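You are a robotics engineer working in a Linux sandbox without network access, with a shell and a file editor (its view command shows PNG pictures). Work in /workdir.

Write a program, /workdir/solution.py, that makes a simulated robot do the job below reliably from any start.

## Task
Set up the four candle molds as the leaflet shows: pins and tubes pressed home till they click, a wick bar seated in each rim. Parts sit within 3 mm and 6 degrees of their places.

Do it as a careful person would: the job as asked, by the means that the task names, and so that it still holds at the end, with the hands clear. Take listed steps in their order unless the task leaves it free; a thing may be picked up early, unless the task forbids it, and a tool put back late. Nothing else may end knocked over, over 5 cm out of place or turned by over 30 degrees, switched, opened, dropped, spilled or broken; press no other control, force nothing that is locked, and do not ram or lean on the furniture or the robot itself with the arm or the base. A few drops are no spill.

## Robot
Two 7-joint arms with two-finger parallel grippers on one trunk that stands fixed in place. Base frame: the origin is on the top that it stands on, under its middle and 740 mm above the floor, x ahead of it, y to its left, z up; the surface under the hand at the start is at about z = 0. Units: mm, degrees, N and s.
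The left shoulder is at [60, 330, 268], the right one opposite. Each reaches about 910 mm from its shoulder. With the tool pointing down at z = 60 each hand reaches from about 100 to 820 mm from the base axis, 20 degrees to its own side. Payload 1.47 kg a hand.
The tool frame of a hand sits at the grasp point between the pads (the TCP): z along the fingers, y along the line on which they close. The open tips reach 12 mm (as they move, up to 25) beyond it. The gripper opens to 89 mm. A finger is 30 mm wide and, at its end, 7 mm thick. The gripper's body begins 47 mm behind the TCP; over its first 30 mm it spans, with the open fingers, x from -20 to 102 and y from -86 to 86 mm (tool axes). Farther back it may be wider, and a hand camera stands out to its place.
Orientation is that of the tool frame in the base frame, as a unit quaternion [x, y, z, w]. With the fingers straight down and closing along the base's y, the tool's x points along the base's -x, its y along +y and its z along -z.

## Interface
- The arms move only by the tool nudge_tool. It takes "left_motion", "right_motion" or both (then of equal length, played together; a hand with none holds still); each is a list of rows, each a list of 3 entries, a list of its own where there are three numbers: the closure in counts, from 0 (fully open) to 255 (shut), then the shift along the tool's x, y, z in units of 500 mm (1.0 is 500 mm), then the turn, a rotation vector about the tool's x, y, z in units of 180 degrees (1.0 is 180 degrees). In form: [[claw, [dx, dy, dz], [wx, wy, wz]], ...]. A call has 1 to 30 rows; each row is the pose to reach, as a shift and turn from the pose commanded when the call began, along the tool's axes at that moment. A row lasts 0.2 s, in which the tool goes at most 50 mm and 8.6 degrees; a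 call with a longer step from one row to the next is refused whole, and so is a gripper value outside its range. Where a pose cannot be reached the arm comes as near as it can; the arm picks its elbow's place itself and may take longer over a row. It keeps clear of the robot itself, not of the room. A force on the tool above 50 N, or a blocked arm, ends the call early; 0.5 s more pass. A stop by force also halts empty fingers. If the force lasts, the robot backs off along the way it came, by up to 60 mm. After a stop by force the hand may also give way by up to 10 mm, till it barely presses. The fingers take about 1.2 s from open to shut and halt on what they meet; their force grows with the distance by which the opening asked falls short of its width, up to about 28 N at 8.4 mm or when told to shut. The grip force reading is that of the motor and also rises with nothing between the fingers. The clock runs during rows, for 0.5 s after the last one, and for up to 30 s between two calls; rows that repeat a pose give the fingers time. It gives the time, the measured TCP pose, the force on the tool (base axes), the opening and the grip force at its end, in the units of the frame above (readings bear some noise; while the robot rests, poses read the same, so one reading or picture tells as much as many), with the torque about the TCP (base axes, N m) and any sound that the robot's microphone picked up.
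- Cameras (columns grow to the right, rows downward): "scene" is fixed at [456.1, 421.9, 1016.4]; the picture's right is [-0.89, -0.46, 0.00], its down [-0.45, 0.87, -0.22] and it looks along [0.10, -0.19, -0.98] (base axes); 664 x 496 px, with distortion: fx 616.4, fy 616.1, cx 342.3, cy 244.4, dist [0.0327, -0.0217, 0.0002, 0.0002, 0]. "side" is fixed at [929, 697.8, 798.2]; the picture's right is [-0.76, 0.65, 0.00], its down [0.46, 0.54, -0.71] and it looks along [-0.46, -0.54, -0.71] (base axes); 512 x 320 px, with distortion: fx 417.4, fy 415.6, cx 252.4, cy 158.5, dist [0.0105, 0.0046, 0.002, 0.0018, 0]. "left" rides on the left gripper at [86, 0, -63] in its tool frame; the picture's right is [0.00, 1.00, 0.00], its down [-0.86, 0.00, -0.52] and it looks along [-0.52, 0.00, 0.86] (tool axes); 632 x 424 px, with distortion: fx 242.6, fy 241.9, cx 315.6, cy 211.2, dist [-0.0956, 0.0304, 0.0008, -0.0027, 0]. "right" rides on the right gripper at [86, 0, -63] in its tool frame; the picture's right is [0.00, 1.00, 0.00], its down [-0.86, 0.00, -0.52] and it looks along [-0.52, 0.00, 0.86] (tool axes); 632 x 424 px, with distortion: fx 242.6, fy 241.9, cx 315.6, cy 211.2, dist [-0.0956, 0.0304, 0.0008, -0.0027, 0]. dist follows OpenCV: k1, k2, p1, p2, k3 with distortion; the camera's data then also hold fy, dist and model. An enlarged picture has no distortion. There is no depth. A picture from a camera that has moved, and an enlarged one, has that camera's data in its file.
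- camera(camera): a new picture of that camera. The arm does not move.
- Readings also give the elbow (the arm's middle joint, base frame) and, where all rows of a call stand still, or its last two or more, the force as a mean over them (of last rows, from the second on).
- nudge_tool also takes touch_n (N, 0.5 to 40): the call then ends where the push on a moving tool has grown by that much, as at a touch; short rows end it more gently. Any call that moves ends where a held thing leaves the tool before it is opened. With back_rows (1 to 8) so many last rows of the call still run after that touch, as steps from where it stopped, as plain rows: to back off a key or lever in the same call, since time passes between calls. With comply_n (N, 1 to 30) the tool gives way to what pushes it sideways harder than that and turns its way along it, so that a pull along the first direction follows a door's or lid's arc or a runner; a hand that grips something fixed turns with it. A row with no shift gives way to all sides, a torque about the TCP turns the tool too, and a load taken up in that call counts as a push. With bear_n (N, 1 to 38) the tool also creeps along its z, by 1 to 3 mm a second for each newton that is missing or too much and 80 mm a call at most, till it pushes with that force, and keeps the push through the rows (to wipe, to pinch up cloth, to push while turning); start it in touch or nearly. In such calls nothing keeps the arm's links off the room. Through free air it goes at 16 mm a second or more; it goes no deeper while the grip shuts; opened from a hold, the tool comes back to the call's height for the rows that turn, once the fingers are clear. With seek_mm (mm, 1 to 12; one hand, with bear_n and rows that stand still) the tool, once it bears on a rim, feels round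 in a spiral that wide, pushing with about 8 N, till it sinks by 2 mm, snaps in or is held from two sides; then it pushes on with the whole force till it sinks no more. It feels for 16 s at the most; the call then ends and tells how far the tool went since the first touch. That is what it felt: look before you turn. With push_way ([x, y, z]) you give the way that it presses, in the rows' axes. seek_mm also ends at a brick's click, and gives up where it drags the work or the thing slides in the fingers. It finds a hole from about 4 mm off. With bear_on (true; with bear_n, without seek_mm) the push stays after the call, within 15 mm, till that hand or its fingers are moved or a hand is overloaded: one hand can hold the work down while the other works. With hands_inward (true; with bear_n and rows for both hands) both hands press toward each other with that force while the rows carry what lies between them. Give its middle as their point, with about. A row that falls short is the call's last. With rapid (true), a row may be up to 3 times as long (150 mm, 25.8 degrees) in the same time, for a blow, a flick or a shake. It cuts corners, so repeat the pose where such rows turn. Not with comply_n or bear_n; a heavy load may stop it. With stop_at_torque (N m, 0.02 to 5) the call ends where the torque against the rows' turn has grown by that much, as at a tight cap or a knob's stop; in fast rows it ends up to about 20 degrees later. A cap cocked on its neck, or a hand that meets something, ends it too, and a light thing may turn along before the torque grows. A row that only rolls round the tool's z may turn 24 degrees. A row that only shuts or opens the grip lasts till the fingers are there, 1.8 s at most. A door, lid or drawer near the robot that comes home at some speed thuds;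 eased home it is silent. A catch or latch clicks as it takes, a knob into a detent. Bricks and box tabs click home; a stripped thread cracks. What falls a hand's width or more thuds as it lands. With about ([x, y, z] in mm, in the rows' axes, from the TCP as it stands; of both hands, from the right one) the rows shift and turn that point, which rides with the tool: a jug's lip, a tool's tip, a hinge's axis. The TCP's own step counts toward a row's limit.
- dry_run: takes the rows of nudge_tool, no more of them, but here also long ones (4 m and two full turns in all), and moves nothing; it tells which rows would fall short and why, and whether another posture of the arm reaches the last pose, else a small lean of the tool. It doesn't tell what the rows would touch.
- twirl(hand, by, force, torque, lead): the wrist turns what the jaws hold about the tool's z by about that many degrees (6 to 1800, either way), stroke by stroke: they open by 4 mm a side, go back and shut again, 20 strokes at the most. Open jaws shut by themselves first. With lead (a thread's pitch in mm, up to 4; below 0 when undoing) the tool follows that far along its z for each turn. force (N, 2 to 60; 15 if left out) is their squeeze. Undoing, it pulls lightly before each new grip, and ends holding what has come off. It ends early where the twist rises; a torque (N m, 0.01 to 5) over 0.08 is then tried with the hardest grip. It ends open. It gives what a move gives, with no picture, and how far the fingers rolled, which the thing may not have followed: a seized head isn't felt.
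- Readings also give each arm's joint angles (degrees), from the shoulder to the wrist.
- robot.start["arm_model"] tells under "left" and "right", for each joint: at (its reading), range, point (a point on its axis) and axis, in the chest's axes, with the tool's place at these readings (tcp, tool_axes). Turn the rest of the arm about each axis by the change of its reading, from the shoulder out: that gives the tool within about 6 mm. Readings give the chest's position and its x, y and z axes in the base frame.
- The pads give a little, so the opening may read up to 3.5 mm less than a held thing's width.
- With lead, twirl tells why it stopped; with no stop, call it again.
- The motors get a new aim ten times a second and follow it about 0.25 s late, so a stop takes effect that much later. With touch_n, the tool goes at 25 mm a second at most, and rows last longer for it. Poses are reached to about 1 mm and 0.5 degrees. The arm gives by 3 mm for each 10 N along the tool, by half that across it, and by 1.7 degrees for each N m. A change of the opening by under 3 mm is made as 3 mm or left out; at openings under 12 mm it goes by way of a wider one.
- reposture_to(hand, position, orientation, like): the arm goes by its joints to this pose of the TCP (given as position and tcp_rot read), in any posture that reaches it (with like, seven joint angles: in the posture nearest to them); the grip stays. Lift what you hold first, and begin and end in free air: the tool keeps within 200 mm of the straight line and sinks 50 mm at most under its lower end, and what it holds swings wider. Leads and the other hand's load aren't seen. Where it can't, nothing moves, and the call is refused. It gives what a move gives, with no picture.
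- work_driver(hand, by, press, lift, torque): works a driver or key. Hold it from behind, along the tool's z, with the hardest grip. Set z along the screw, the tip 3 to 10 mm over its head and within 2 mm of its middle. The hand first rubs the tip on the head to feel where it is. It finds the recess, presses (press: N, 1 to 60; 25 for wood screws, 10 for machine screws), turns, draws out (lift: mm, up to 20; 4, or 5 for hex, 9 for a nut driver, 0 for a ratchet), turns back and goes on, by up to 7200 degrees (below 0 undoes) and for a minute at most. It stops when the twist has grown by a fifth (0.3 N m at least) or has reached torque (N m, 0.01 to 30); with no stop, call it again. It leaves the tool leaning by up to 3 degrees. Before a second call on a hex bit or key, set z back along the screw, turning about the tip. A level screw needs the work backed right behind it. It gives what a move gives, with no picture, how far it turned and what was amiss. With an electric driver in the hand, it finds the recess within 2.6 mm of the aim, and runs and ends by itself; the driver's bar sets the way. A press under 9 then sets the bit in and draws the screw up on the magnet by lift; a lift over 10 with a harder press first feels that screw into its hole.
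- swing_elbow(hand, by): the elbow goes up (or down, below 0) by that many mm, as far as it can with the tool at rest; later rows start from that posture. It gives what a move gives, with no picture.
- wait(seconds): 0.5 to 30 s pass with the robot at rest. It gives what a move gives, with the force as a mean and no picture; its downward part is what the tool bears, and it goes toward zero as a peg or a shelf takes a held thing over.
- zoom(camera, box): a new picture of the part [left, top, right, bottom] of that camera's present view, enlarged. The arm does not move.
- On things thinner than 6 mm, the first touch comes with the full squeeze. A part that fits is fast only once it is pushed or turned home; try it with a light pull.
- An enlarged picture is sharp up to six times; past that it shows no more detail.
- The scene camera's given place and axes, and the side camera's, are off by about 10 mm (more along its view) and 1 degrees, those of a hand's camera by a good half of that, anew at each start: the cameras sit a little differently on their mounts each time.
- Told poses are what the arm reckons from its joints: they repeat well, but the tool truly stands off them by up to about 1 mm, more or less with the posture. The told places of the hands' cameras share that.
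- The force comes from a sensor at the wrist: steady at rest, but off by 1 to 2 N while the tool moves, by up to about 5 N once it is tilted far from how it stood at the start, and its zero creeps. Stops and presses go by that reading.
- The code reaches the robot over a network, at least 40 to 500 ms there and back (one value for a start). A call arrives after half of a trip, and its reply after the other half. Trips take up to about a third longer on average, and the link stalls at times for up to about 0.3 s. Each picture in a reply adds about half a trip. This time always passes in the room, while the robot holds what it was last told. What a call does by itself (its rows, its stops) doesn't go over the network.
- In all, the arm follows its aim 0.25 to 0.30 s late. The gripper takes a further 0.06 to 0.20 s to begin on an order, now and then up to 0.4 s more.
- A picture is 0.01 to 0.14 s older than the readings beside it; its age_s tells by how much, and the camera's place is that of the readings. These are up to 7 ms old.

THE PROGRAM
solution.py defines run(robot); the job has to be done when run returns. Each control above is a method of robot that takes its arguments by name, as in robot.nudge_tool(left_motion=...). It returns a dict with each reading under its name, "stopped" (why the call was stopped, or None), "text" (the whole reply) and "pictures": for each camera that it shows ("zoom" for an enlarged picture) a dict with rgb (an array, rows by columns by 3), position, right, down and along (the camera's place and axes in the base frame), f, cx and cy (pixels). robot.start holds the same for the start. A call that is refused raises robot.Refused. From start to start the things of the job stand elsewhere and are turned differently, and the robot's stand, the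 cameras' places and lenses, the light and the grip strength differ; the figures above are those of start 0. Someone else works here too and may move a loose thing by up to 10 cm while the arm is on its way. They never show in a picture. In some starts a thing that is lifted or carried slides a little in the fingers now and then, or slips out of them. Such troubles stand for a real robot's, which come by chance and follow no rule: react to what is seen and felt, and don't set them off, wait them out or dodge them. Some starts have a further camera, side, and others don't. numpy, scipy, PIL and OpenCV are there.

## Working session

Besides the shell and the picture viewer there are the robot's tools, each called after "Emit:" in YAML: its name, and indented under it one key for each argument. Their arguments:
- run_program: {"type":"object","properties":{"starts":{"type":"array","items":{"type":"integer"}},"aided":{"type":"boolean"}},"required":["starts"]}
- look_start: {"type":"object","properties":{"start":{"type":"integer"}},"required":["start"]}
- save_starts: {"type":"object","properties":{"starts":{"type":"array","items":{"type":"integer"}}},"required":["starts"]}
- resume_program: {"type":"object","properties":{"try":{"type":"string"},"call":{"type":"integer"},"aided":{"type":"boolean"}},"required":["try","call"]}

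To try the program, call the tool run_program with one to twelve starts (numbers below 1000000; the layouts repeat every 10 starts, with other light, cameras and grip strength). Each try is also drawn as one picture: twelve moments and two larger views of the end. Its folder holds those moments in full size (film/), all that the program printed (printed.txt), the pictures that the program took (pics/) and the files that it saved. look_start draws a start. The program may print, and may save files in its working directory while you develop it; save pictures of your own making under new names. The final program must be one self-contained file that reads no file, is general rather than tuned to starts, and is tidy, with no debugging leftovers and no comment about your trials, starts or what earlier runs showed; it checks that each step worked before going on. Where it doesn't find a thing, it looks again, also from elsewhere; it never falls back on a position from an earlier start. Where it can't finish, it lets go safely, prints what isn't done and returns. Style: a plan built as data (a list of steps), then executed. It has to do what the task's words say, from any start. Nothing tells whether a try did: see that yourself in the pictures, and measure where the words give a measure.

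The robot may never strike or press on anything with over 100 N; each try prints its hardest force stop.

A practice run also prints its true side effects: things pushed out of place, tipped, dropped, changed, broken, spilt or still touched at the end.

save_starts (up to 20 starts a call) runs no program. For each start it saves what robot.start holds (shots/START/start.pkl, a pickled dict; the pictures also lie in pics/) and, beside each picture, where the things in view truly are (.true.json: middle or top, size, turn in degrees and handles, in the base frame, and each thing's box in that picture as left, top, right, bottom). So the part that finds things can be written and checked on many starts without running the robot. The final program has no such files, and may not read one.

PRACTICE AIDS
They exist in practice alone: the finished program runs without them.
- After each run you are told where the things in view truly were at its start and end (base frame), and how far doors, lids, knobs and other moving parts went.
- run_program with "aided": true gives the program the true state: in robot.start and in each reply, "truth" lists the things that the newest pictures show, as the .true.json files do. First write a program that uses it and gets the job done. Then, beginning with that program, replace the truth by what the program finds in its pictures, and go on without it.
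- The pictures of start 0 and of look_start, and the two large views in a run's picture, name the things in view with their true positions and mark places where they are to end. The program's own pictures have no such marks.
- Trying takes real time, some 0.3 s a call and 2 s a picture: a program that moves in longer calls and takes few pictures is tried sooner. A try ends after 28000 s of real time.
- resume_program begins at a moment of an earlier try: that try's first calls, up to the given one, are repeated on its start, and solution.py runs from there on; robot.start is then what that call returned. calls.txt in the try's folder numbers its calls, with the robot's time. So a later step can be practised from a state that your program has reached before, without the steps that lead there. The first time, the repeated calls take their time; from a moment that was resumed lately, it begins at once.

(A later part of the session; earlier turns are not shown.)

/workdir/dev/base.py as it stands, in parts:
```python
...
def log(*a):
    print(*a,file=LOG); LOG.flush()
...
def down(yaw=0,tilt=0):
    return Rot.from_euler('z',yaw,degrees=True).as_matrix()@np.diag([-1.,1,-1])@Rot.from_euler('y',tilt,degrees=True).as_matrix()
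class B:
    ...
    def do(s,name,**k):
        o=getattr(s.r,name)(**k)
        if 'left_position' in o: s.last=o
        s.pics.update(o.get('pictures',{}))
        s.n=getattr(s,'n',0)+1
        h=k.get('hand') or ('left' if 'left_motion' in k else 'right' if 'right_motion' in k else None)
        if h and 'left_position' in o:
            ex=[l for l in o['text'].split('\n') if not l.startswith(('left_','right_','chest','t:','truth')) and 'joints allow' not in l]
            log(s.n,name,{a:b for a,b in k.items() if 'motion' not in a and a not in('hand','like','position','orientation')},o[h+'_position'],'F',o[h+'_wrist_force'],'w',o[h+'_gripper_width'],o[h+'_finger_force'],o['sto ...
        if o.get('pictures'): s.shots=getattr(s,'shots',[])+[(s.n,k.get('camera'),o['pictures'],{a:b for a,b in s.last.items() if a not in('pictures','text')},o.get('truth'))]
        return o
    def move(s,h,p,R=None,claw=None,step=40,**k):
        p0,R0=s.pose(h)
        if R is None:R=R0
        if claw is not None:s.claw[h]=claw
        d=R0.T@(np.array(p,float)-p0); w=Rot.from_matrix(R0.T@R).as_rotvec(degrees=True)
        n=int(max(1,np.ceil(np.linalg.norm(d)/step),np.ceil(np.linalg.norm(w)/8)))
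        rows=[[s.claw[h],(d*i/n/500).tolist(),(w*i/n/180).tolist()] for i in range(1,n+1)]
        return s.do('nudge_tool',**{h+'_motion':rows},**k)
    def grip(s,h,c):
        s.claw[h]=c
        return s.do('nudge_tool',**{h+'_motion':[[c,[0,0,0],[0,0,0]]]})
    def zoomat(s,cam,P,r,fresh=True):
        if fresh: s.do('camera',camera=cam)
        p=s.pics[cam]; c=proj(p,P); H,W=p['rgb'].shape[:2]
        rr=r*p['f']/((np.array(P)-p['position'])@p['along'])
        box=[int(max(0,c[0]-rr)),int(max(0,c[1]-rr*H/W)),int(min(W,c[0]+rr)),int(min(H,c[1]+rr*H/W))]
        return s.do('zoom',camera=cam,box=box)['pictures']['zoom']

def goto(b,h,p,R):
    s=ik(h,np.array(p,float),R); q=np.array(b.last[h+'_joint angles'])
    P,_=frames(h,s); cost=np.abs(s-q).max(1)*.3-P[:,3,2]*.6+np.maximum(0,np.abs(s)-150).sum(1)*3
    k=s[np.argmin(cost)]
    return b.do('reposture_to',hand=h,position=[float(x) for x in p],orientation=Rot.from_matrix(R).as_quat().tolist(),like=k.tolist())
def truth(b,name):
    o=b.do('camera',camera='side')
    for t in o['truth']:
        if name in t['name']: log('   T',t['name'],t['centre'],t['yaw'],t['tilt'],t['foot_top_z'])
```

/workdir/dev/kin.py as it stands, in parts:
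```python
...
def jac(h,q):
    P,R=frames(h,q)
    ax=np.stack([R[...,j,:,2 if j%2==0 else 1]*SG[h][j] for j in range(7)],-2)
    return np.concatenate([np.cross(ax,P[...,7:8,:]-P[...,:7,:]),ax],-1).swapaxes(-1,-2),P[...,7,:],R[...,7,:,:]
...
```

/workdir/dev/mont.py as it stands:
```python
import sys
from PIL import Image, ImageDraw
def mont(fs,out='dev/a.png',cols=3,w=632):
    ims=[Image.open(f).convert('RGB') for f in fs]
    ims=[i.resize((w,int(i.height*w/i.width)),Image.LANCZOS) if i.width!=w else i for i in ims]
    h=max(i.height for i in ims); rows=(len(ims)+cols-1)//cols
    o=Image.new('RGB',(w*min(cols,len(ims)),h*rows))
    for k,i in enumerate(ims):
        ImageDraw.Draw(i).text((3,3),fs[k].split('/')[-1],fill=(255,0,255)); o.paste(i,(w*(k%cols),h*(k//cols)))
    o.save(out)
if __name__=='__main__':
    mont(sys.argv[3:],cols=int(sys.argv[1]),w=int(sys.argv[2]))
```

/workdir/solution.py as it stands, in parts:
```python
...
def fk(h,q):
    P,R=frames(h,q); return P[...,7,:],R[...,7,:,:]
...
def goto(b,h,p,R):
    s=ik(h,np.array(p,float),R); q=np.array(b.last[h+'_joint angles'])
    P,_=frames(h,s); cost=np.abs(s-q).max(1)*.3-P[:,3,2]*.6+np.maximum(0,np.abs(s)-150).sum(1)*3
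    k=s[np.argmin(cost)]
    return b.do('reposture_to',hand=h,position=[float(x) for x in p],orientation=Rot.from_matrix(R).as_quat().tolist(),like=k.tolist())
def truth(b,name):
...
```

View /workdir/dev/a.png

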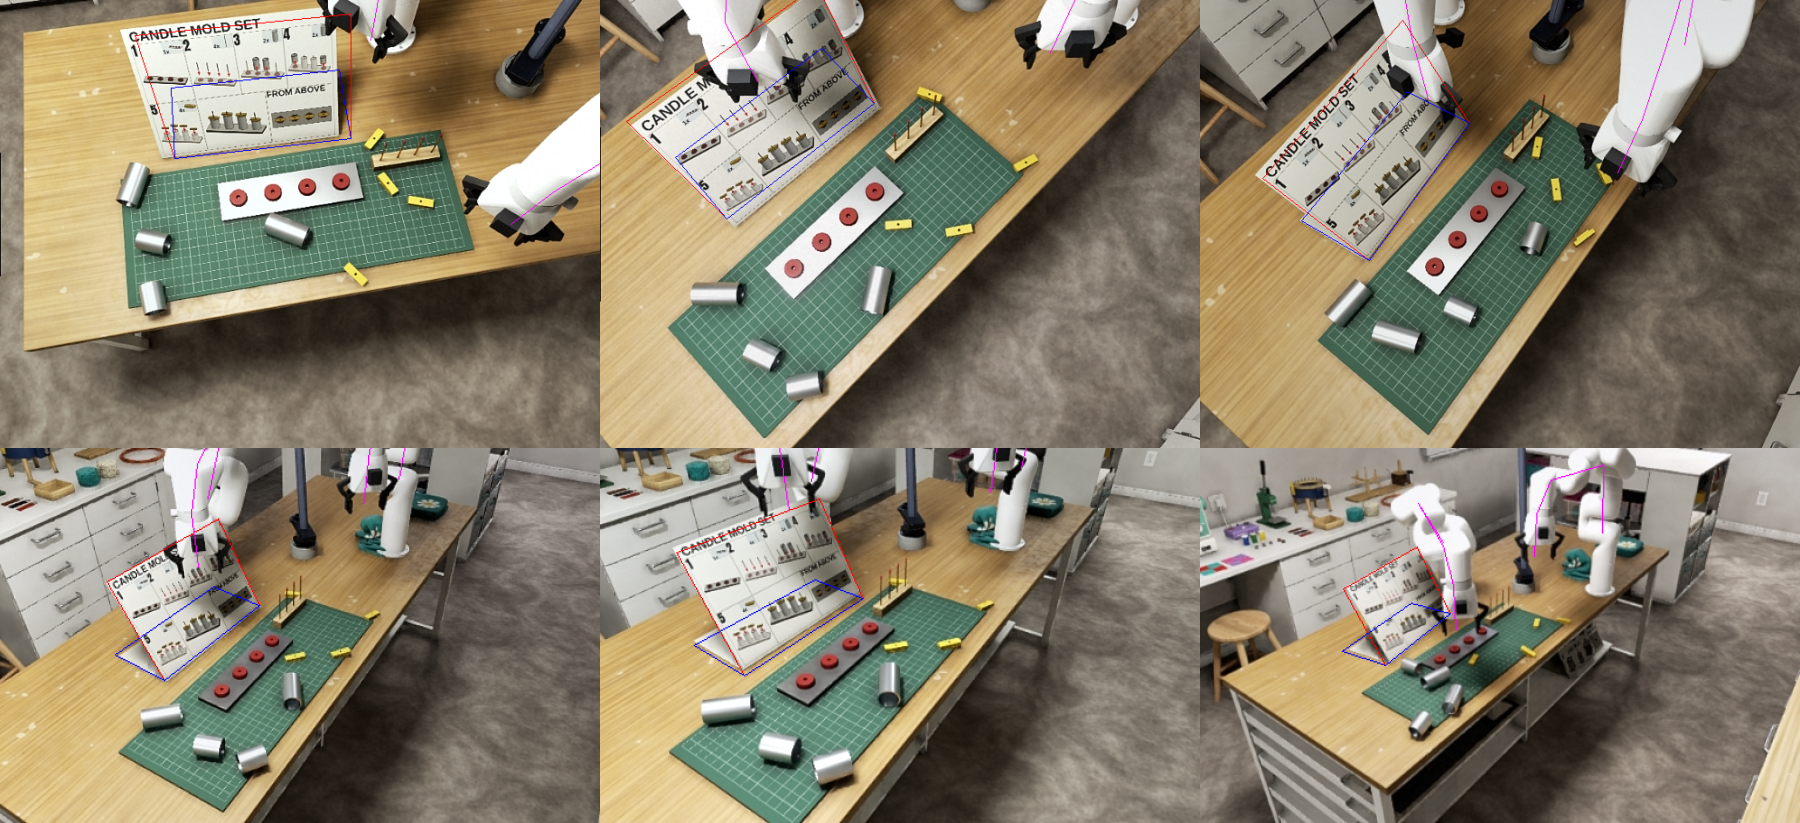

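```bash
cd /workdir; cat > dev/vis0.py <<'E'
import numpy as np, cv2
from scipy.spatial.transform import Rotation as Rot
from scipy.optimize import least_squares
from scipy import ndimage as ni
def rv(w): return Rot.from_rotvec(np.radians(w)).as_matrix()
class View:
    def __init__(s,p,fix=None):
        s.rgb=p['rgb'].astype('f4'); s.p=np.array(p['position'],float); s.R=np.c_[p['right'],p['down'],p['along']]
        u,_,v=np.linalg.svd(s.R); s.R=u@v
        s.f=np.array([p['f'],p.get('fy',p['f'])]); s.c=np.array([p['cx'],p['cy']]); s.d=np.array(p.get('dist',[0]*5),float)
        s.fix=np.zeros(6) if fix is None else fix
    def pose(s,fix=None):
        fix=s.fix if fix is None else fix
        return s.p+s.R@fix[:3], s.R@rv(fix[3:])
    def project(s,P,fix=None):
        p,R=s.pose(fix); d=(P-p)@R; z=np.maximum(d[...,2],1); x,y=d[...,0]/z,d[...,1]/z
        k1,k2,p1,p2,k3=s.d; r=np.minimum(x*x+y*y,4); g=1+k1*r+k2*r*r
        return np.stack([x*g+2*p1*x*y+p2*(r+2*x*x), y*g+p1*(r+2*y*y)+2*p2*x*y],-1)*s.f+s.c
def ring(r,z,n=48):
    a=np.arange(n)*2*np.pi/n; return np.c_[r*np.cos(a),r*np.sin(a),np.full(n,z)]
E
cat > dev/ba0.py <<'E'
import pickle,sys
sys.path.insert(0,'dev')
from vis0 import *
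np.set_printoptions(precision=2,suppress=True,linewidth=150)
S=pickle.load(open('runs/006_start0/shots.pkl','rb'))
V=[View(list(s[2].values())[0]) for s in S[:9]]
def feat(v):
    r,g,b=np.moveaxis(cv2.GaussianBlur(v.rgb,(0,0),.6),2,0); return (r-(g+b)/2)/(r+g+b+30)
F=[feat(v) for v in V]
def pts(x,k):
    P=np.r_[ring(x[10],36),ring(x[11],x[12])]+[(k-1.5)*x[9],0,0]
    return P@rv([0,0,x[8]]).T+[x[6],x[7],0]
x=np.array([0,0,0,0,0,0,550,152,0,75,18.5,20,23.])
for it,rad in enumerate([12,8,5,3,3,3]):
    obs=[]
    for v,f in zip(V,F):
        for k in range(4):
            u=v.project(pts(x,k),x[:6]); H,W=f.shape
            if (u<0).any() or (u>[W,H]).any(): continue
            if v.f[0]<300 and (u[:,1]>250).any() and (np.abs(u[:,0]-316)>70).any(): continue
            i=cv2.convexHull(u.astype('f4'),returnPoints=False).ravel(); h=u[i]
            t=np.roll(h,-1,0)-np.roll(h,1,0); n=np.c_[t[:,1],-t[:,0]]; n/=np.linalg.norm(n,axis=1)[:,None]
            if ((h-h.mean(0))*n).sum()<0:n=-n
            sc=v.f[0]/242; d=np.arange(-rad*sc,rad*sc+.01,.25); q=h[:,None]+d[None,:,None]*n[:,None]
            pr=ni.map_coordinates(f,[q[...,1],q[...,0]],order=1); g=-np.gradient(ni.gaussian_filter1d(pr,2,axis=1),axis=1)
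            o=d[g.argmax(1)]
            obs.append((v,k,i,n,((h+o[:,None]*n)*n).sum(1),sc**.5))
    res=lambda x:np.concatenate([((v.project(pts(x,k)[i],x[:6])*n).sum(1)-c)/sc for v,k,i,n,c,sc in obs])
    r=least_squares(res,x,loss='soft_l1',f_scale=.5); x=r.x; print(x,np.median(np.abs(r.fun)),len(obs))
print(np.sqrt(np.diag(np.linalg.inv(r.jac.T@r.jac)))*2)
E
python3 dev/ba0.py
```

```text
[ -2.75   4.24   2.62  -0.28   0.26  -0.64 550.36 151.69   0.09  78.14  17.94  19.    26.7 ] 0.6599197112040834 28
[ -2.48   4.43   3.33  -0.28   0.19  -0.7  550.48 151.52   0.11  78.29  18.63  19.43  26.49] 0.4624948140424112 28
[ -2.37   4.62   3.12  -0.25   0.17  -0.68 550.5  151.51   0.07  78.34  18.74  19.38  26.46] 0.4863097961620867 28
[ -2.32   4.71   2.95  -0.24   0.15  -0.63 550.51 151.55   0.03  78.35  18.83  19.33  26.37] 0.4718555678278117 28
[ -2.22   4.78   2.9   -0.23   0.13  -0.6  550.52 151.55   0.    78.35  18.87  19.29  26.32] 0.4850463367963205 28
[ -2.18   4.88   2.86  -0.21   0.12  -0.6  550.53 151.55  -0.    78.34  18.91  19.25  26.31] 0.49050227951861736 28
[0.63 0.66 0.7  0.16 0.17 0.19 0.18 0.18 0.22 0.25 0.17 0.16 0.48]
```

```bash
cd /workdir; python3 - <<'E'
s=open('dev/base.py').read()
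a=s.index("    def move(s"); b=s.index("    def grip(s")
s=s[:a]+'''    def move(s,h,p,R=None,claw=None,step=40,hold=0,**k):
        if not hasattr(s,'cmd'): s.cmd={}
        p0,R0=s.cmd.get(h) or s.pose(h)
        if R is None:R=R0
        if claw is not None:s.claw[h]=claw
        p=np.array(p,float)
        d=R0.T@(p-p0); w=Rot.from_matrix(R0.T@R).as_rotvec(degrees=True)
        n=int(max(1,np.ceil(np.linalg.norm(d)/step),np.ceil(np.linalg.norm(w)/8)))
        rows=[[s.claw[h],(d*min(i,n)/n/500).tolist(),(w*min(i,n)/n/180).tolist()] for i in range(1,n+1+hold)]
        o=s.do('nudge_tool',**{h+'_motion':rows},**k)
        s.cmd[h]=(p,R) if not o['stopped'] else s.pose(h)
        pm,Rm=s.pose(h); log('      err',(pm-p).round(1),Rot.from_matrix(Rm@R.T).as_rotvec(degrees=True).round(2))
        return o
'''+s[b:]
s=s.replace("    return b.do('reposture_to'","    b.cmd=getattr(b,'cmd',{}); b.cmd[h]=(np.array(p,float),R)\n    return b.do('reposture_to'")
s=s.replace("o['stopped'],ex,[a for a in o if a not in s.r.start])","ex)")
s=s.replace("""        if name in t['name']: log(""","""        if name in t['name'] and (near is None or np.hypot(t['centre'][0]-near[0],t['centre'][1]-near[1])<30): log(""").replace("def truth(b,name):","def truth(b,name,near=None):")
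open('dev/base.py','w').write(s)
E
cat dev/kin.py dev/base.py > solution.py; cat >> solution.py <<'E'
def run(robot):
    b=B(robot); h='left'
    try:
        goto(b,'right',[250,-550,400],down(-60))
        goto(b,h,[335,118,190],down(-90))
        b.do('wait',seconds=1); log(b.pose(h)[0])
        for dx in (1,2,3,2,1,0.5,0): b.move(h,[335+dx,118,190],hold=2,claw=170)
        for k,px in enumerate((335,295)):
            x=433+78*k
            b.move(h,[px,118,190],hold=2)
            b.move(h,[px,118,115],hold=2)
            b.grip(h,255)
            b.move(h,[px,118,180],step=20)
            b.move(h,[x,152,180],step=30)
            b.move(h,[x,152,150],step=10,hold=2)
            b.move(h,[x,152,110],step=5,touch_n=4)
            truth(b,'pin',[x,152])
            if k==0:
                z=b.pose(h)[0][2]
                for i in range(1,5): b.move(h,[x,152,z-3*i],hold=2)
                truth(b,'pin',[x,152])
                b.move(h,[x,152,z-2],hold=2)
            b.grip(h,200)
            b.move(h,[x,152,190])
            truth(b,'pin',[x,152])
            b.grip(h,255)
            b.move(h,[x,152,140],step=5,touch_n=3)
            z=b.pose(h)[0][2]
            if k==0:
                for i in range(1,7): b.move(h,[x,152,z-3*i],hold=2)
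            else:
                b.move(h,[x,152,z],hold=8,bear_n=36)
            truth(b,'pin',[x,152])
            b.move(h,[x,152,190],claw=255)
            b.grip(h,170)
            truth(b,'pin',[x,152])
    finally:
        pickle.dump(b.shots,open('shots.pkl','wb'))
E
```

```text
(no output)
```

Emit:
run_program:
  starts: [0]
  aided: true

```text
start 0: the program ran to its end; ended at 76 s after 57 calls; force stops 0; side effects: none; picture: runs/007_start0/film.png
truly, at the start (base frame, mm): wick bar middle [351.0, 257.0, 15.0], turned 41.0 degrees; wick bar middle [247.0, 325.0, 15.0], turned 56.0 degrees; wick bar middle [410.0, 373.0, 9.0], turned -16.0 degrees; wick bar middle [283.0, 155.0, 15.0], turned -155.0 degrees; wick pin middle [335.0, 118.0, 66.0], turned -180.0 degrees; short mold tube middle [487.0, 287.0, 31.0], turned 106.0 degrees; wick pin middle [295.0, 118.0, 66.0], turned 180.0 degrees; tall mold tube middle [833.0, 58.0, 31.0], turned -90.0 degrees; wick pin middle [255.0, 118.0, 66.0], turned -180.0 degrees; tall mold tube middle [825.0, 187.0, 31.0], turned 20.0 degrees; wick pin middle [215.0, 118.0, 66.0], turned 180.0 degrees; short mold tube middle [708.0, 258.0, 31.0], turned -167.0 degrees; candle mold leaflet middle [544.0, -103.0, 133.0], turned -174.0 degrees; mold rack middle [550.0, 152.0, 22.0], turned 180.0 degrees; work board middle [550.0, 202.0, 17.0], turned 180.0 degrees
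truly, at the end (base frame, mm): wick bar middle [351.0, 257.0, 15.0], turned 41.0 degrees; wick bar middle [247.0, 325.0, 15.0], turned 56.0 degrees; wick bar middle [410.0, 373.0, 9.0], turned -16.0 degrees; wick bar middle [283.0, 155.0, 15.0], turned -154.0 degrees; wick pin middle [433.0, 152.0, 82.0], turned -180.0 degrees; short mold tube middle [487.0, 287.0, 31.0], turned 107.0 degrees; wick pin middle [511.0, 152.0, 82.0], turned -176.0 degrees; tall mold tube middle [833.0, 58.0, 31.0], turned -90.0 degrees; wick pin middle [255.0, 118.0, 66.0], turned -180.0 degrees; tall mold tube middle [825.0, 187.0, 32.0], turned 20.0 degrees; wick pin middle [215.0, 118.0, 66.0], turned -180.0 degrees; short mold tube middle [708.0, 258.0, 32.0], turned -167.0 degrees; mold rack middle [550.0, 152.0, 22.0], turned 180.0 degrees; work board middle [550.0, 202.0, 17.0], turned -180.0 degrees; candle mold leaflet middle [544.0, -103.0, 133.0], turned -174.0 degrees
```

```bash
cd /workdir; cat > dev/lg.sh <<'E'
f=$(ls -d runs/* | tail -1)/log.txt
python3 - "$f" <<'P'
import sys,re
t=open(sys.argv[1]).read().replace('\n      err',' err').replace('nudge_tool ','').replace('{} ','').replace(' []','').replace("the force on the tool changed by as much as was asked; the commanded pose now lies on the row's line, as far along as the tool got",'touch')
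print(re.sub(r' +',' ',t))
P
E
sh dev/lg.sh | cut -c1-300
```

```text
1 reposture_to [248.8, -550.9, 400.0] F [0.2, -0.2, 0.3] w 88.7 0.0
2 reposture_to [334.8, 117.9, 189.9] F [-0.1, 0.0, 0.1] w 88.7 0.0
[335.1 118. 190. ]
4 [336.0, 118.2, 189.9] F [0.1, -0.1, 0.1] w 29.6 0.1 err [ 0. 0.2 -0.1] [ 0.16 0. -0. ]
5 [337.5, 118.0, 189.8] F [0.1, 0.1, -0.1] w 29.6 0.1 err [ 0.5 0. -0.2] [ 0.16 0. -0. ]
6 [337.4, 118.0, 189.8] F [0.1, 0.0, 0.0] w 29.6 0.1 err [-0.6 0. -0.2] [ 0.16 0. -0. ]
7 [337.4, 118.0, 189.8] F [0.0, 0.1, 0.0] w 29.6 0.2 err [ 0.4 0. -0.2] [ 0.16 0. -0. ]
8 [335.8, 118.4, 189.7] F [0.2, 0.1, 0.1] w 29.6 0.1 err [-0.2 0.4 -0.3] [ 0.16 0. -0. ]
9 [335.8, 118.3, 189.7] F [0.1, 0.1, 0.0] w 29.6 0.1 err [ 0.3 0.3 -0.3] [ 0.16 0. -0. ]
10 [334.9, 118.0, 189.7] F [0.2, 0.0, 0.1] w 29.6 0.0 err [-0.1 0. -0.3] [ 0.16 0. -0. ]
11 [335.0, 118.0, 189.8] F [0.0, 0.1, 0.2] w 29.6 0.1 err [ 0. 0. -0.2] [ 0.16 0. -0. ]
12 [334.7, 118.2, 115.0] F [0.0, -0.1, 0.3] w 29.6 0.1 err [-0.3 0.2 0. ] [ 0.08 0.08 -0.16]
13 [334.7, 118.2, 115.0] F [0.3, 0.1, 0.2] w 4.1 25.0
14 [334.5, 118.1, 180.4] F [-0.1, 0.1, -0.2] w 4.1 25.9 err [-0.5 0.1 0.4] [ 0.16 0. -0. ]
15 [433.5, 152.0, 179.7] F [0.1, -0.1, 0.0] w 4.1 25.7 err [ 0.5 0. -0.3] [ 0.16 0. -0. ]
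16 [433.0, 152.3, 149.8] F [0.1, 0.0, 0.0] w 4.1 26.0 err [ 0. 0.3 -0.2] [ 0.08 0.08 -0.16]
17 {'touch_n': 4} [433.0, 152.2, 132.3] F [0.1, 0.1, 0.9] w 4.1 25.0 ["stopped in row 6 (left hand): touch"] err [ 0. 0.2 22.3] [ 0.16 0. -0.16]
 T wick pin [433.0, 153.0, 83.0] 180.0 1 [25.0, 140.0]
19 [433.9, 151.8, 132.2] F [-0.6, 0.4, 5.7] w 4.1 25.7 err [ 0.9 -0.2 2.9] [0. 0. 0.]
20 [434.6, 151.2, 131.8] F [-2.2, 1.1, 11.9] w 4.1 25.4 err [ 1.6 -0.8 5.5] [0. 0. 0.]
21 [434.9, 151.3, 130.7] F [-4.3, 2.3, 16.4] w 4.1 25.7 ['heard: snap'] err [ 1.9 -0.7 7.4] [-0.08 0.08 0. ]
22 [434.9, 150.8, 129.7] F [-5.5, 2.2, 18.2] w 4.1 24.9 err [ 1.9 -1.2 9.4] [-0.16 0.16 0. ]
 T wick pin [434.0, 152.0, 82.0] -180.0 1 [24.0, 139.0]
24 [433.1, 151.6, 129.4] F [1.2, -2.2, -2.3] w 4.1 25.1 err [ 0.1 -0.4 -0.9] [-0.16 0. 0.08]
25 [433.2, 151.7, 130.6] F [0.1, -0.1, 0.1] w 18.9 0.0
26 [432.9, 151.4, 190.1] F [0.0, 0.0, 0.3] w 18.9 0.1 err [-0.1 -0.6 0.1] [-0.16 -0.16 0.08]
 T wick pin [433.0, 153.0, 82.0] -180.0 0 [24.0, 139.0]
28 [433.0, 151.6, 189.8] F [0.0, 0.0, -0.1] w 0.0 22.5
29 {'touch_n': 3} [433.3, 152.1, 163.5] F [-0.3, 0.1, 1.2] w 0.0 21.7 ["stopped in row 8 (left hand): touch"] err [ 0.3 0.1 23.5] [-0.16 0. 0.08]
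30 [433.3, 151.9, 163.3] F [-0.9, 1.4, 5.6] w 0.0 21.8 err [ 0.3 -0.1 2.8] [-0. -0.16 0.08]
31 [433.6, 151.7, 163.1] F [-3.2, 2.6, 11.7] w 0.0 22.5 err [ 0.6 -0.3 5.6] [-0. -0.32 0.08]
32 [434.2, 152.0, 163.3] F [-5.5, 2.7, 17.7] w 0.0 21.6 err [1.2 0. 8.8] [-0.08 -0.41 -0.08]
33 [434.6, 151.8, 163.2] F [-7.5, 3.3, 21.8] w 0.0 21.9 err [ 1.6 -0.2 11.7] [-0.08 -0.41 -0.08]
34 [434.7, 151.0, 162.9] F [-9.1, 5.0, 27.4] w 0.0 22.0 err [ 1.7 -1. 14.4] [-0. -0.49 0.08]
35 [435.1, 151.0, 162.9] F [-11.6, 5.3, 33.3] w 0.0 22.1 err [ 2.1 -1. 17.4] [-0. -0.65 -0.08]
 T wick pin [434.0, 152.0, 82.0] -180.0 1 [24.0, 139.0]
37 [432.7, 152.0, 189.8] F [0.0, 0.0, 0.0] w 0.0 22.6 err [-0.3 0. -0.2] [ 0.08 -0.08 0.08]
38 [432.6, 152.0, 189.6] F [0.0, -0.1, -0.1] w 29.9 0.1
 T wick pin [433.0, 153.0, 82.0] -180.0 0 [24.0, 139.0]
40 [295.2, 117.7, 189.6] F [0.1, 0.0, 0.1] w 29.9 0.1 err [ 0.2 -0.3 -0.4] [ 0.08 -0.08 0.08]
41 [294.3, 117.7, 115.0] F [0.0, 0.0, -0.1] w 29.9 0.1 err [-0.7 -0.3 0. ] [0. 0. 0.]
42 [294.4, 117.7, 114.9] F [0.7, 0.0, 0.0] w 4.1 24.9
43 [294.6, 117.5, 180.6] F [0.1, 0.1, 0.0] w 4.1 25.1 err [-0.4 -0.5 0.6] [ 0.08 -0.08 0.08]
44 [511.4, 152.1, 179.5] F [-0.1, 0.0, 0.0] w 4.1 25.2 err [ 0.4 0.1 -0.5] [0. 0. 0.08]
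45 [510.1, 152.2, 150.2] F [0.0, 0.1, 0.0] w 4.1 24.9 err [-0.9 0.2 0.2] [0. 0. 0.08]
46 {'touch_n': 4} [510.9, 152.0, 132.2] F [0.3, 0.1, 1.1] w 4.1 24.7 ["stopped in row 6 (left hand): touch"] err [-0.1 0. 22.2] [ 0.08 -0.08 0.08]
 T wick pin [511.0, 153.0, 83.0] -180.0 1 [25.0, 140.0]
48 [510.9, 152.0, 132.1] F [-0.2, 0.0, 0.0] w 18.9 0.0
49 [510.1, 152.1, 189.5] F [0.0, 0.1, -0.1] w 18.9 0.1 err [-0.9 0.1 -0.5] [-0.08 -0.08 -0. ]
 T wick pin [511.0, 152.0, 83.0] -176.0 0 [25.0, 140.0]
51 [510.8, 151.5, 189.9] F [0.0, 0.2, 0.0] w 0.0 23.2
52 {'touch_n': 3} [510.9, 151.8, 164.6] F [-0.1, 0.1, 1.2] w 0.0 23.1 ["stopped in row 7 (left hand): touch"] err [-0.1 -0.2 24.6] [0. 0. 0.]
53 {'bear_n': 36} [516.0, 150.4, 162.7] F [-8.5, 3.9, 36.2] w 0.0 21.9 ['heard: snap'] err [ 5. -1.6 -1.9] [-0.32 -1.3 -0.16]
 T wick pin [514.0, 152.0, 82.0] -176.0 3 [24.0, 139.0]
55 [510.6, 151.7, 165.8] F [0.0, 0.1, 0.1] w 0.0 22.8 err [ -0.4 -0.3 -24.2] [-0.08 -0.08 -0. ]
56 [510.7, 151.8, 166.2] F [0.0, 0.1, -0.1] w 29.9 0.0
 T wick pin [511.0, 152.0, 82.0] -176.0 0 [24.0, 139.0]
```

```bash
cd /workdir; cat dev/kin.py dev/base.py > solution.py; cat >> solution.py <<'E'
def run(robot):
    b=B(robot); h='left'
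    b.claw[h]=170
    try:
        R=down(16,-45); log(R.round(2))
        c=np.array([487,287,31.])-R[:,2]*6
        goto(b,h,c-R[:,2]*70+[0,0,30],R)
        b.grip(h,0)
        b.move(h,c-R[:,2]*70,hold=2); b.do('camera',camera=h)
        b.move(h,c,step=15,hold=1); b.grip(h,255)
        b.move(h,c+[0,0,120],step=20); b.do('camera',camera=h)
        truth(b,'short',c)
        R2=R@Rot.from_euler('z',180,degrees=True).as_matrix()
        goto(b,h,[560,280,150],R2)
        b.move(h,[560,280,60],step=20,hold=2); b.do('camera',camera=h)
        truth(b,'short',[560,280])
        b.move(h,[560,280,30],step=4,touch_n=4)
        b.grip(h,0)
        p=b.pose(h)[0]; b.move(h,p-R2[:,2]*70,step=15)
        o=b.do('camera',camera='side'); t=min((t for t in o['truth'] if 'short' in t['name']),key=lambda t:np.hypot(t['centre'][0]-560,t['centre'][1]-280)); log(t)
        x,y=t['centre'][:2]
        goto(b,h,[x,y,170],down(-90))
        b.move(h,[x,y,120],hold=2); b.zoomat(h,[x,y,50],60)
        b.move(h,[x,y,79.5],step=15,hold=1); b.grip(h,255)
        b.move(h,[x,y,230],step=25); b.zoomat(h,[x,y,190],70)
        b.move(h,[433,152,230],step=25,hold=2)
        b.move(h,[433,152,125],step=15,hold=2); b.zoomat(h,[433,152,80],70)
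        b.move(h,[433,152,85],step=4,touch_n=4)
        truth(b,'short',[433,152])
        z=b.pose(h)[0][2]; b.grip(h,90)
        b.move(h,[433,152,z+30]); b.grip(h,146)
        b.move(h,[433,152,90],step=4,touch_n=3)
        z=b.pose(h)[0][2]
        for i in range(1,8):
            o=b.move(h,[433-.6*i,152+.3*i,z-3*i],hold=2)
            if 'snap' in o['text']: break
        b.move(h,[433,152,200],step=20); truth(b,'short',[433,152])
        b.grip(h,130)
        b.move(h,[351,257,200]); b.move(h,[351,257,90],down(41-180),hold=2); b.zoomat(h,[351,257,20],50)
        b.move(h,[351,257,39.5],step=10,hold=1); b.grip(h,255)
        b.move(h,[351,257,200],step=20); b.zoomat(h,[351,257,180],45)
        b.move(h,[433,152,200],down(-180)); b.move(h,[433,152,175],hold=2); b.zoomat(h,[433,152,150],45)
        truth(b,'bar',[433,152])
        b.move(h,[433,152,130],step=4,touch_n=3); b.zoomat(h,[433,152,110],45)
        b.move(h,[433,152,100],step=4,touch_n=3)
        truth(b,'bar',[433,152])
        b.grip(h,170); b.move(h,[433,152,220]); truth(b,'bar',[433,152])
        b.move(h,[433,200,170],down(-90,-20),hold=2); b.zoomat(h,[433,152,90],80)
    finally:
        pickle.dump(b.shots,open('shots.pkl','wb'))
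E
```

```text
(no output)
```

Emit:
resume_program:
  try: "runs/007_start0"
  call: 39
  aided: true

```text
start 0: the program crashed; ended at 66 s after 10 calls; force stops 1, the hardest at 50 N; side effects: mould tube0 is still touched; picture: runs/008_start0/film.png
truly, at the start (base frame, mm): wick bar middle [351.0, 257.0, 15.0], turned 41.0 degrees; wick bar middle [247.0, 325.0, 15.0], turned 56.0 degrees; wick bar middle [410.0, 373.0, 9.0], turned -16.0 degrees; wick bar middle [283.0, 155.0, 15.0], turned -155.0 degrees; wick pin middle [335.0, 118.0, 66.0], turned -180.0 degrees; short mold tube middle [487.0, 287.0, 31.0], turned 106.0 degrees; wick pin middle [295.0, 118.0, 66.0], turned 180.0 degrees; tall mold tube middle [833.0, 58.0, 31.0], turned -90.0 degrees; wick pin middle [255.0, 118.0, 66.0], turned -180.0 degrees; tall mold tube middle [825.0, 187.0, 31.0], turned 20.0 degrees; wick pin middle [215.0, 118.0, 66.0], turned 180.0 degrees; short mold tube middle [708.0, 258.0, 31.0], turned -167.0 degrees; candle mold leaflet middle [544.0, -103.0, 133.0], turned -174.0 degrees; mold rack middle [550.0, 152.0, 22.0], turned 180.0 degrees; work board middle [550.0, 202.0, 17.0], turned 180.0 degrees
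truly, at the end (base frame, mm): wick bar middle [350.0, 256.0, 15.0], turned 41.0 degrees; wick bar middle [247.0, 325.0, 15.0], turned 56.0 degrees; wick bar middle [410.0, 373.0, 9.0], turned -16.0 degrees; wick pin middle [433.0, 153.0, 82.0], turned -180.0 degrees; short mold tube middle [496.0, 290.0, 144.0], turned 107.0 degrees; tall mold tube middle [833.0, 58.0, 31.0], turned -90.0 degrees; tall mold tube middle [825.0, 187.0, 31.0], turned 20.0 degrees; short mold tube middle [708.0, 258.0, 31.0], turned -167.0 degrees; work board middle [550.0, 202.0, 17.0], turned -180.0 degrees; mold rack middle [550.0, 152.0, 22.0], turned 180.0 degrees; candle mold leaflet middle [544.0, -103.0, 133.0], turned -174.0 degrees
Traceback (most recent call last):
  File "solution.py", line 131, in run
    goto(b,h,[560,280,150],R2)
    ~~~~^^^^^^^^^^^^^^^^^^^^^^
  File "solution.py", line 113, in goto
    return b.do('reposture_to',hand=h,position=[float(x) for x in p],orientation=Rot.from_matrix(R).as_quat().tolist(),like=k.tolist())
           ~~~~^^^^^^^^^^^^^^^^^^^^^^^^^^^^^^^^^^^^^^^^^^^^^^^^^^^^^^^^^^^^^^^^^^^^^^^^^^^^^^^^^^^^^^^^^^^^^^^^^^^^^^^^^^^^^^^^^^^^^^^^
  File "solution.py", line 75, in do
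    o=getattr(s.r,name)(**k)
Refused: it found no way there; nothing moved
```

```bash
cd /workdir; sh dev/lg.sh | sed 's/ err .*//' | cut -c1-220; python3 dev/mont.py 4 440 $(ls -d runs/* | tail -1)/pics/*zoom.png
```

```text
[[-0.68 -0.28 0.68]
 [-0.19 0.96 0.19]
 [-0.71 0. -0.71]]
1 reposture_to [435.3, 272.0, 114.4] F [0.9, -1.2, -2.4] w 29.9 0.1
2 [435.6, 272.0, 114.6] F [0.9, -1.2, -2.4] w 88.4 0.1
3 [435.1, 272.0, 84.4] F [1.0, -0.9, -2.3] w 88.4 0.1
5 [473.9, 283.5, 42.4] F [0.6, -1.2, -0.6] w 88.4 0.1 ['stops so far: 1, the hardest at 50 N', 'stopped in row 6 (left hand): the force on the tool passed its limit at 50 N (the readings are from after the stop); the com
6 [474.1, 283.8, 42.7] F [1.0, -0.8, -2.5] w 46.8 27.2 ['stops so far: 1, the hardest at 50 N']
7 [482.3, 285.0, 155.8] F [0.8, -1.2, -3.0] w 46.8 27.4 ['stops so far: 1, the hardest at 50 N']
 T short mold tube [496.0, 290.0, 144.0] 107.0 90 [121.0, 168.0]
Traceback (most recent call last):
  File "/workdir/dev/mont.py", line 12, in <module>
    mont(sys.argv[3:],cols=int(sys.argv[1]),w=int(sys.argv[2]))
    ~~~~^^^^^^^^^^^^^^^^^^^^^^^^^^^^^^^^^^^^^^^^^^^^^^^^^^^^^^^
  File "/workdir/dev/mont.py", line 4, in mont
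    ims=[Image.open(f).convert('RGB') for f in fs]
         ~~~~~~~~~~^^^
FileNotFoundError: [Errno 2] No such file or directory: 'runs/008_start0/pics/*zoom.png'
```

View /workdir/dev/a.png

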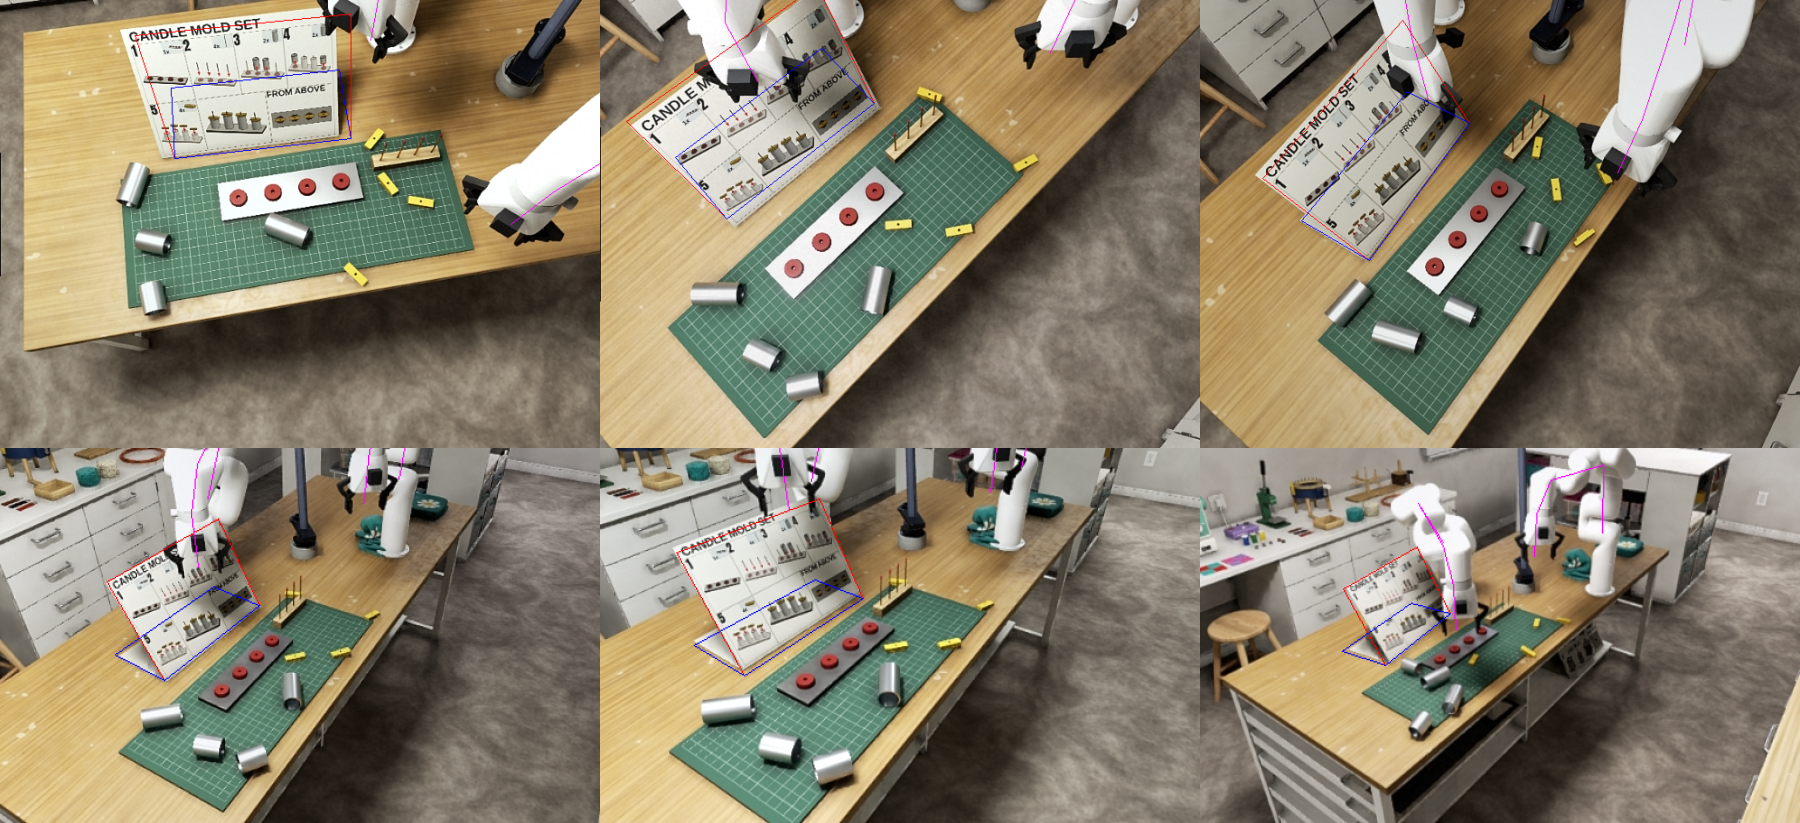

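```bash
cd /workdir; python3 - <<'E'
s=open('solution.py').read()
s=s.replace("R=down(16,-45); log(R.round(2))","R=down(196,45); log(R.round(2))")
s=s.replace("cost=np.abs(s-q).max(1)*.3-P[:,3,2]*.6+np.maximum(0,np.abs(s)-150).sum(1)*3","cost=np.linalg.norm((s-q)*[1,1,1,1,1,1,.2],axis=1)*2-P[:,3,2]*.6+np.maximum(0,np.abs(s)-150).sum(1)*3")
s=s.replace("    k=s[np.argmin(cost)]\n","    k=s[np.argmin(cost)]; log(q,k.round())\n")
s=s.replace("        goto(b,h,[560,280,150],R2)","        goto(b,h,c+[0,0,120],R2); goto(b,h,[640,300,150],R2)").replace("560,280","640,300").replace("-560","-640").replace("-280","-300")
open('solution.py','w').write(s)
E
```

```text
(no output)
```

Emit:
resume_program:
  try: "runs/007_start0"
  call: 39
  aided: true

```text
start 0: the program crashed; ended at 65 s after 10 calls; force stops 0; side effects: mould tube0 is still touched; picture: runs/009_start0/film.png
truly, at the start (base frame, mm): wick bar middle [351.0, 257.0, 15.0], turned 41.0 degrees; wick bar middle [247.0, 325.0, 15.0], turned 56.0 degrees; wick bar middle [410.0, 373.0, 9.0], turned -16.0 degrees; wick bar middle [283.0, 155.0, 15.0], turned -155.0 degrees; wick pin middle [335.0, 118.0, 66.0], turned -180.0 degrees; short mold tube middle [487.0, 287.0, 31.0], turned 106.0 degrees; wick pin middle [295.0, 118.0, 66.0], turned 180.0 degrees; tall mold tube middle [833.0, 58.0, 31.0], turned -90.0 degrees; wick pin middle [255.0, 118.0, 66.0], turned -180.0 degrees; tall mold tube middle [825.0, 187.0, 31.0], turned 20.0 degrees; wick pin middle [215.0, 118.0, 66.0], turned 180.0 degrees; short mold tube middle [708.0, 258.0, 31.0], turned -167.0 degrees; candle mold leaflet middle [544.0, -103.0, 133.0], turned -174.0 degrees; mold rack middle [550.0, 152.0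, 22.0], turned 180.0 degrees; work board middle [550.0, 202.0, 17.0], turned 180.0 degrees
truly, at the end (base frame, mm): wick bar middle [351.0, 257.0, 15.0], turned 41.0 degrees; wick bar middle [247.0, 325.0, 15.0], turned 56.0 degrees; wick bar middle [410.0, 373.0, 9.0], turned -16.0 degrees; wick pin middle [433.0, 153.0, 82.0], turned -180.0 degrees; short mold tube middle [487.0, 288.0, 151.0], turned 107.0 degrees; wick pin middle [295.0, 118.0, 66.0], turned -180.0 degrees; tall mold tube middle [833.0, 58.0, 31.0], turned -90.0 degrees; tall mold tube middle [825.0, 187.0, 31.0], turned 20.0 degrees; wick pin middle [215.0, 118.0, 66.0], turned -180.0 degrees; short mold tube middle [708.0, 258.0, 31.0], turned -167.0 degrees; work board middle [550.0, 202.0, 17.0], turned -180.0 degrees; mold rack middle [550.0, 152.0, 22.0], turned 180.0 degrees; candle mold leaflet middle [544.0, -103.0, 133.0], turned -174.0 degrees
Traceback (most recent call last):
  File "solution.py", line 131, in run
    goto(b,h,c+[0,0,120],R2); goto(b,h,[640,300,150],R2)
    ~~~~^^^^^^^^^^^^^^^^^^^^
  File "solution.py", line 113, in goto
    return b.do('reposture_to',hand=h,position=[float(x) for x in p],orientation=Rot.from_matrix(R).as_quat().tolist(),like=k.tolist())
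           ~~~~^^^^^^^^^^^^^^^^^^^^^^^^^^^^^^^^^^^^^^^^^^^^^^^^^^^^^^^^^^^^^^^^^^^^^^^^^^^^^^^^^^^^^^^^^^^^^^^^^^^^^^^^^^^^^^^^^^^^^^^^
  File "solution.py", line 75, in do
    o=getattr(s.r,name)(**k)
Refused: it found no way there; nothing moved
```

```bash
cd /workdir; sh dev/lg.sh | sed 's/ err .*//' | cut -c1-200; python3 dev/mont.py 4 440 $(ls -d runs/* | tail -1)/pics/*zoom.png 2>&1 | tail -1
```

```text
[[ 0.68 0.28 0.68]
 [ 0.19 -0.96 0.19]
 [ 0.71 0. -0.71]]
[ -1.9 -9.2 26.6 132.5 5. 55.8 111.5] [ -8. -16. 18. 160. -113. 15. 136.]
1 reposture_to [435.2, 272.3, 114.5] F [0.8, -1.2, -2.4] w 29.9 0.1
2 [435.1, 272.3, 115.2] F [0.8, -1.1, -2.2] w 88.4 0.0
3 [435.2, 271.4, 84.8] F [1.0, -0.9, -2.2] w 88.4 0.1
5 [483.2, 285.6, 35.5] F [0.9, -1.2, -2.3] w 88.4 0.0
6 [483.0, 285.4, 35.6] F [1.1, -1.4, -2.2] w 46.8 26.9
7 [482.9, 285.5, 155.6] F [0.9, -0.7, -2.9] w 46.8 27.3
 T short mold tube [487.0, 288.0, 151.0] 107.0 90 [128.0, 174.0]
[ -10.2 -14.5 14.1 153.4 -100.9 11.3 117.6] [ -23. -16. 27. 153. -102. 8. -60.]

FileNotFoundError: [Errno 2] No such file or directory: 'runs/009_start0/pics/*zoom.png'
```

```bash
cd /workdir; tail -4 runs/009_start0/calls.txt; cp solution.py dev/exp3.py; python3 - <<'E'
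s=open('solution.py').read()
a=s.index('def run(robot)')
s=s[:a]+'''
def rp(b,h,q,like=True):
    p,R=fk(h,q)
    k=dict(like=[float(x) for x in q]) if like else {}
    try:
        o=b.do('reposture_to',hand=h,position=p.tolist(),orientation=Rot.from_matrix(R).as_quat().tolist(),**k); log('  ',np.round(q),o[h+'_joint angles'],o['t']); return True
    except b.r.Refused as e: log('refused',np.round(q),e)
def run(robot):
    b=B(robot); h='left'; b.claw[h]=255
    q=np.array(b.last['left_joint angles'])
    for s in(1,-1): log(robot.dry_run(left_motion=[[255,[0,0,0],[0,0,s*k/6]] for k in range(1,7)])['text'])
    for d in (180,120,90,60,30):
        if rp(b,h,q-[0,0,0,0,0,0,d]): break
    for d in (60,90,120,150,180): rp(b,h,q-[0,0,0,0,0,0,d])
    rp(b,h,q-[0,0,0,0,0,0,180],False)
    b.do('camera',camera='side')
'''
open('solution.py','w').write(s)
E
```

```text
45 62.1 s nudge_tool
46 64.2 s nudge_tool
47 64.3 s camera
48 64.6 s camera
```

Emit:
resume_program:
  try: "runs/009_start0"
  call: 46

```text
start 0: the program ran to its end; ended at 77 s after 12 calls; force stops 0; side effects: mould tube0 is still touched; picture: runs/010_start0/film.png
truly, at the start (base frame, mm): wick bar middle [351.0, 257.0, 15.0], turned 41.0 degrees; wick bar middle [247.0, 325.0, 15.0], turned 56.0 degrees; wick bar middle [410.0, 373.0, 9.0], turned -16.0 degrees; wick bar middle [283.0, 155.0, 15.0], turned -155.0 degrees; wick pin middle [335.0, 118.0, 66.0], turned -180.0 degrees; short mold tube middle [487.0, 287.0, 31.0], turned 106.0 degrees; wick pin middle [295.0, 118.0, 66.0], turned 180.0 degrees; tall mold tube middle [833.0, 58.0, 31.0], turned -90.0 degrees; wick pin middle [255.0, 118.0, 66.0], turned -180.0 degrees; tall mold tube middle [825.0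, 187.0, 31.0], turned 20.0 degrees; wick pin middle [215.0, 118.0, 66.0], turned 180.0 degrees; short mold tube middle [708.0, 258.0, 31.0], turned -167.0 degrees; candle mold leaflet middle [544.0, -103.0, 133.0], turned -174.0 degrees; mold rack middle [550.0, 152.0, 22.0], turned 180.0 degrees; work board middle [550.0, 202.0, 17.0], turned 180.0 degrees
truly, at the end (base frame, mm): wick bar middle [351.0, 257.0, 15.0], turned 41.0 degrees; wick bar middle [247.0, 325.0, 15.0], turned 56.0 degrees; wick bar middle [410.0, 373.0, 9.0], turned -16.0 degrees; wick bar middle [283.0, 155.0, 15.0], turned -154.0 degrees; wick pin middle [433.0, 153.0, 82.0], turned -180.0 degrees; short mold tube middle [488.0, 288.0, 152.0], turned -73.0 degrees; wick pin middle [295.0, 118.0, 66.0], turned -180.0 degrees; tall mold tube middle [833.0, 58.0, 31.0], turned -90.0 degrees; wick pin middle [255.0, 118.0, 66.0], turned -180.0 degrees; tall mold tube middle [825.0, 187.0, 31.0], turned 20.0 degrees; wick pin middle [215.0, 118.0, 66.0], turned -180.0 degrees; short mold tube middle [708.0, 258.0, 31.0], turned -167.0 degrees; work board middle [550.0, 202.0, 17.0], turned -180.0 degrees; mold rack middle [550.0, 152.0, 22.0], turned 180.0 degrees; candle mold leaflet middle [544.0, -103.0, 133.0], turned -174.0 degrees
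```

```bash
cd /workdir; sh dev/lg.sh | cut -c1-260
```

```text
every row is in reach
left hand would fall short: row 4, 5, 6 (row 4: joint 2, 7 at its end (1 is at the shoulder); short by 1.0 mm and 18.0 degrees; another posture of the arm reaches the last pose)
refused [ -10. -14. 14. 153. -101. 11. -62.] it found no way there; nothing moved
refused [ -10. -14. 14. 153. -101. 11. -2.] it found no way there; nothing moved
1 reposture_to [483.7, 285.0, 156.4] F [0.7, -0.8, -3.1] w 46.8 27.0
 [ -10. -14. 14. 153. -101. 11. 28.] [-9.8, -14.4, 13.9, 153.4, -99.5, 11.5, 26.5] 68.4
2 reposture_to [483.6, 285.2, 156.7] F [0.7, -0.8, -2.9] w 46.8 27.3
 [ -10. -14. 14. 153. -101. 11. 58.] [-7.7, -14.4, 11.8, 153.5, -100.5, 11.9, 56.8] 69.9
3 reposture_to [483.5, 285.8, 156.9] F [0.9, -1.2, -2.9] w 46.8 27.4
 [ -10. -14. 14. 153. -101. 11. 28.] [-9.3, -14.5, 13.1, 153.5, -100.5, 11.4, 26.8] 71.4
4 reposture_to [483.6, 285.6, 156.0] F [0.9, -1.0, -3.0] w 46.8 27.0
 [ -10. -14. 14. 153. -101. 11. -2.] [-10.8, -14.4, 14.5, 153.3, -101.1, 10.9, -2.1] 72.9
5 reposture_to [483.5, 285.4, 156.7] F [1.0, -1.0, -3.1] w 46.8 27.1
 [ -10. -14. 14. 153. -101. 11. -32.] [-9.5, -14.5, 13.4, 153.4, -100.9, 11.3, -32.5] 74.4
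6 reposture_to [483.2, 285.3, 156.7] F [0.7, -1.1, -3.1] w 46.8 27.6
 [ -10. -14. 14. 153. -101. 11. -62.] [-11.3, -14.6, 15.0, 153.4, -100.9, 10.7, -62.4] 76.0
7 reposture_to [483.3, 285.3, 156.7] F [0.7, -1.1, -3.1] w 46.8 27.1
 [ -10. -14. 14. 153. -101. 11. -62.] [-11.3, -14.6, 15.0, 153.4, -100.9, 10.7, -62.3] 76.9
```

```bash
cd /workdir; tail -2 runs/010_start0/calls.txt; python3 - <<'E'
s=open('dev/exp3.py').read()
a=s.index("        R=down(196,45)"); b=s.index("        b.move(h,[640,300,60]")
s=s[:a]+"        b.claw[h]=255; R2=down(196,45)@Rot.from_euler('z',180,degrees=True).as_matrix(); goto(b,h,[640,300,150],R2)\n"+s[b:]
open('solution.py','w').write(s)
E
```

```text
55 76.9 s reposture_to
56 77.1 s camera
```

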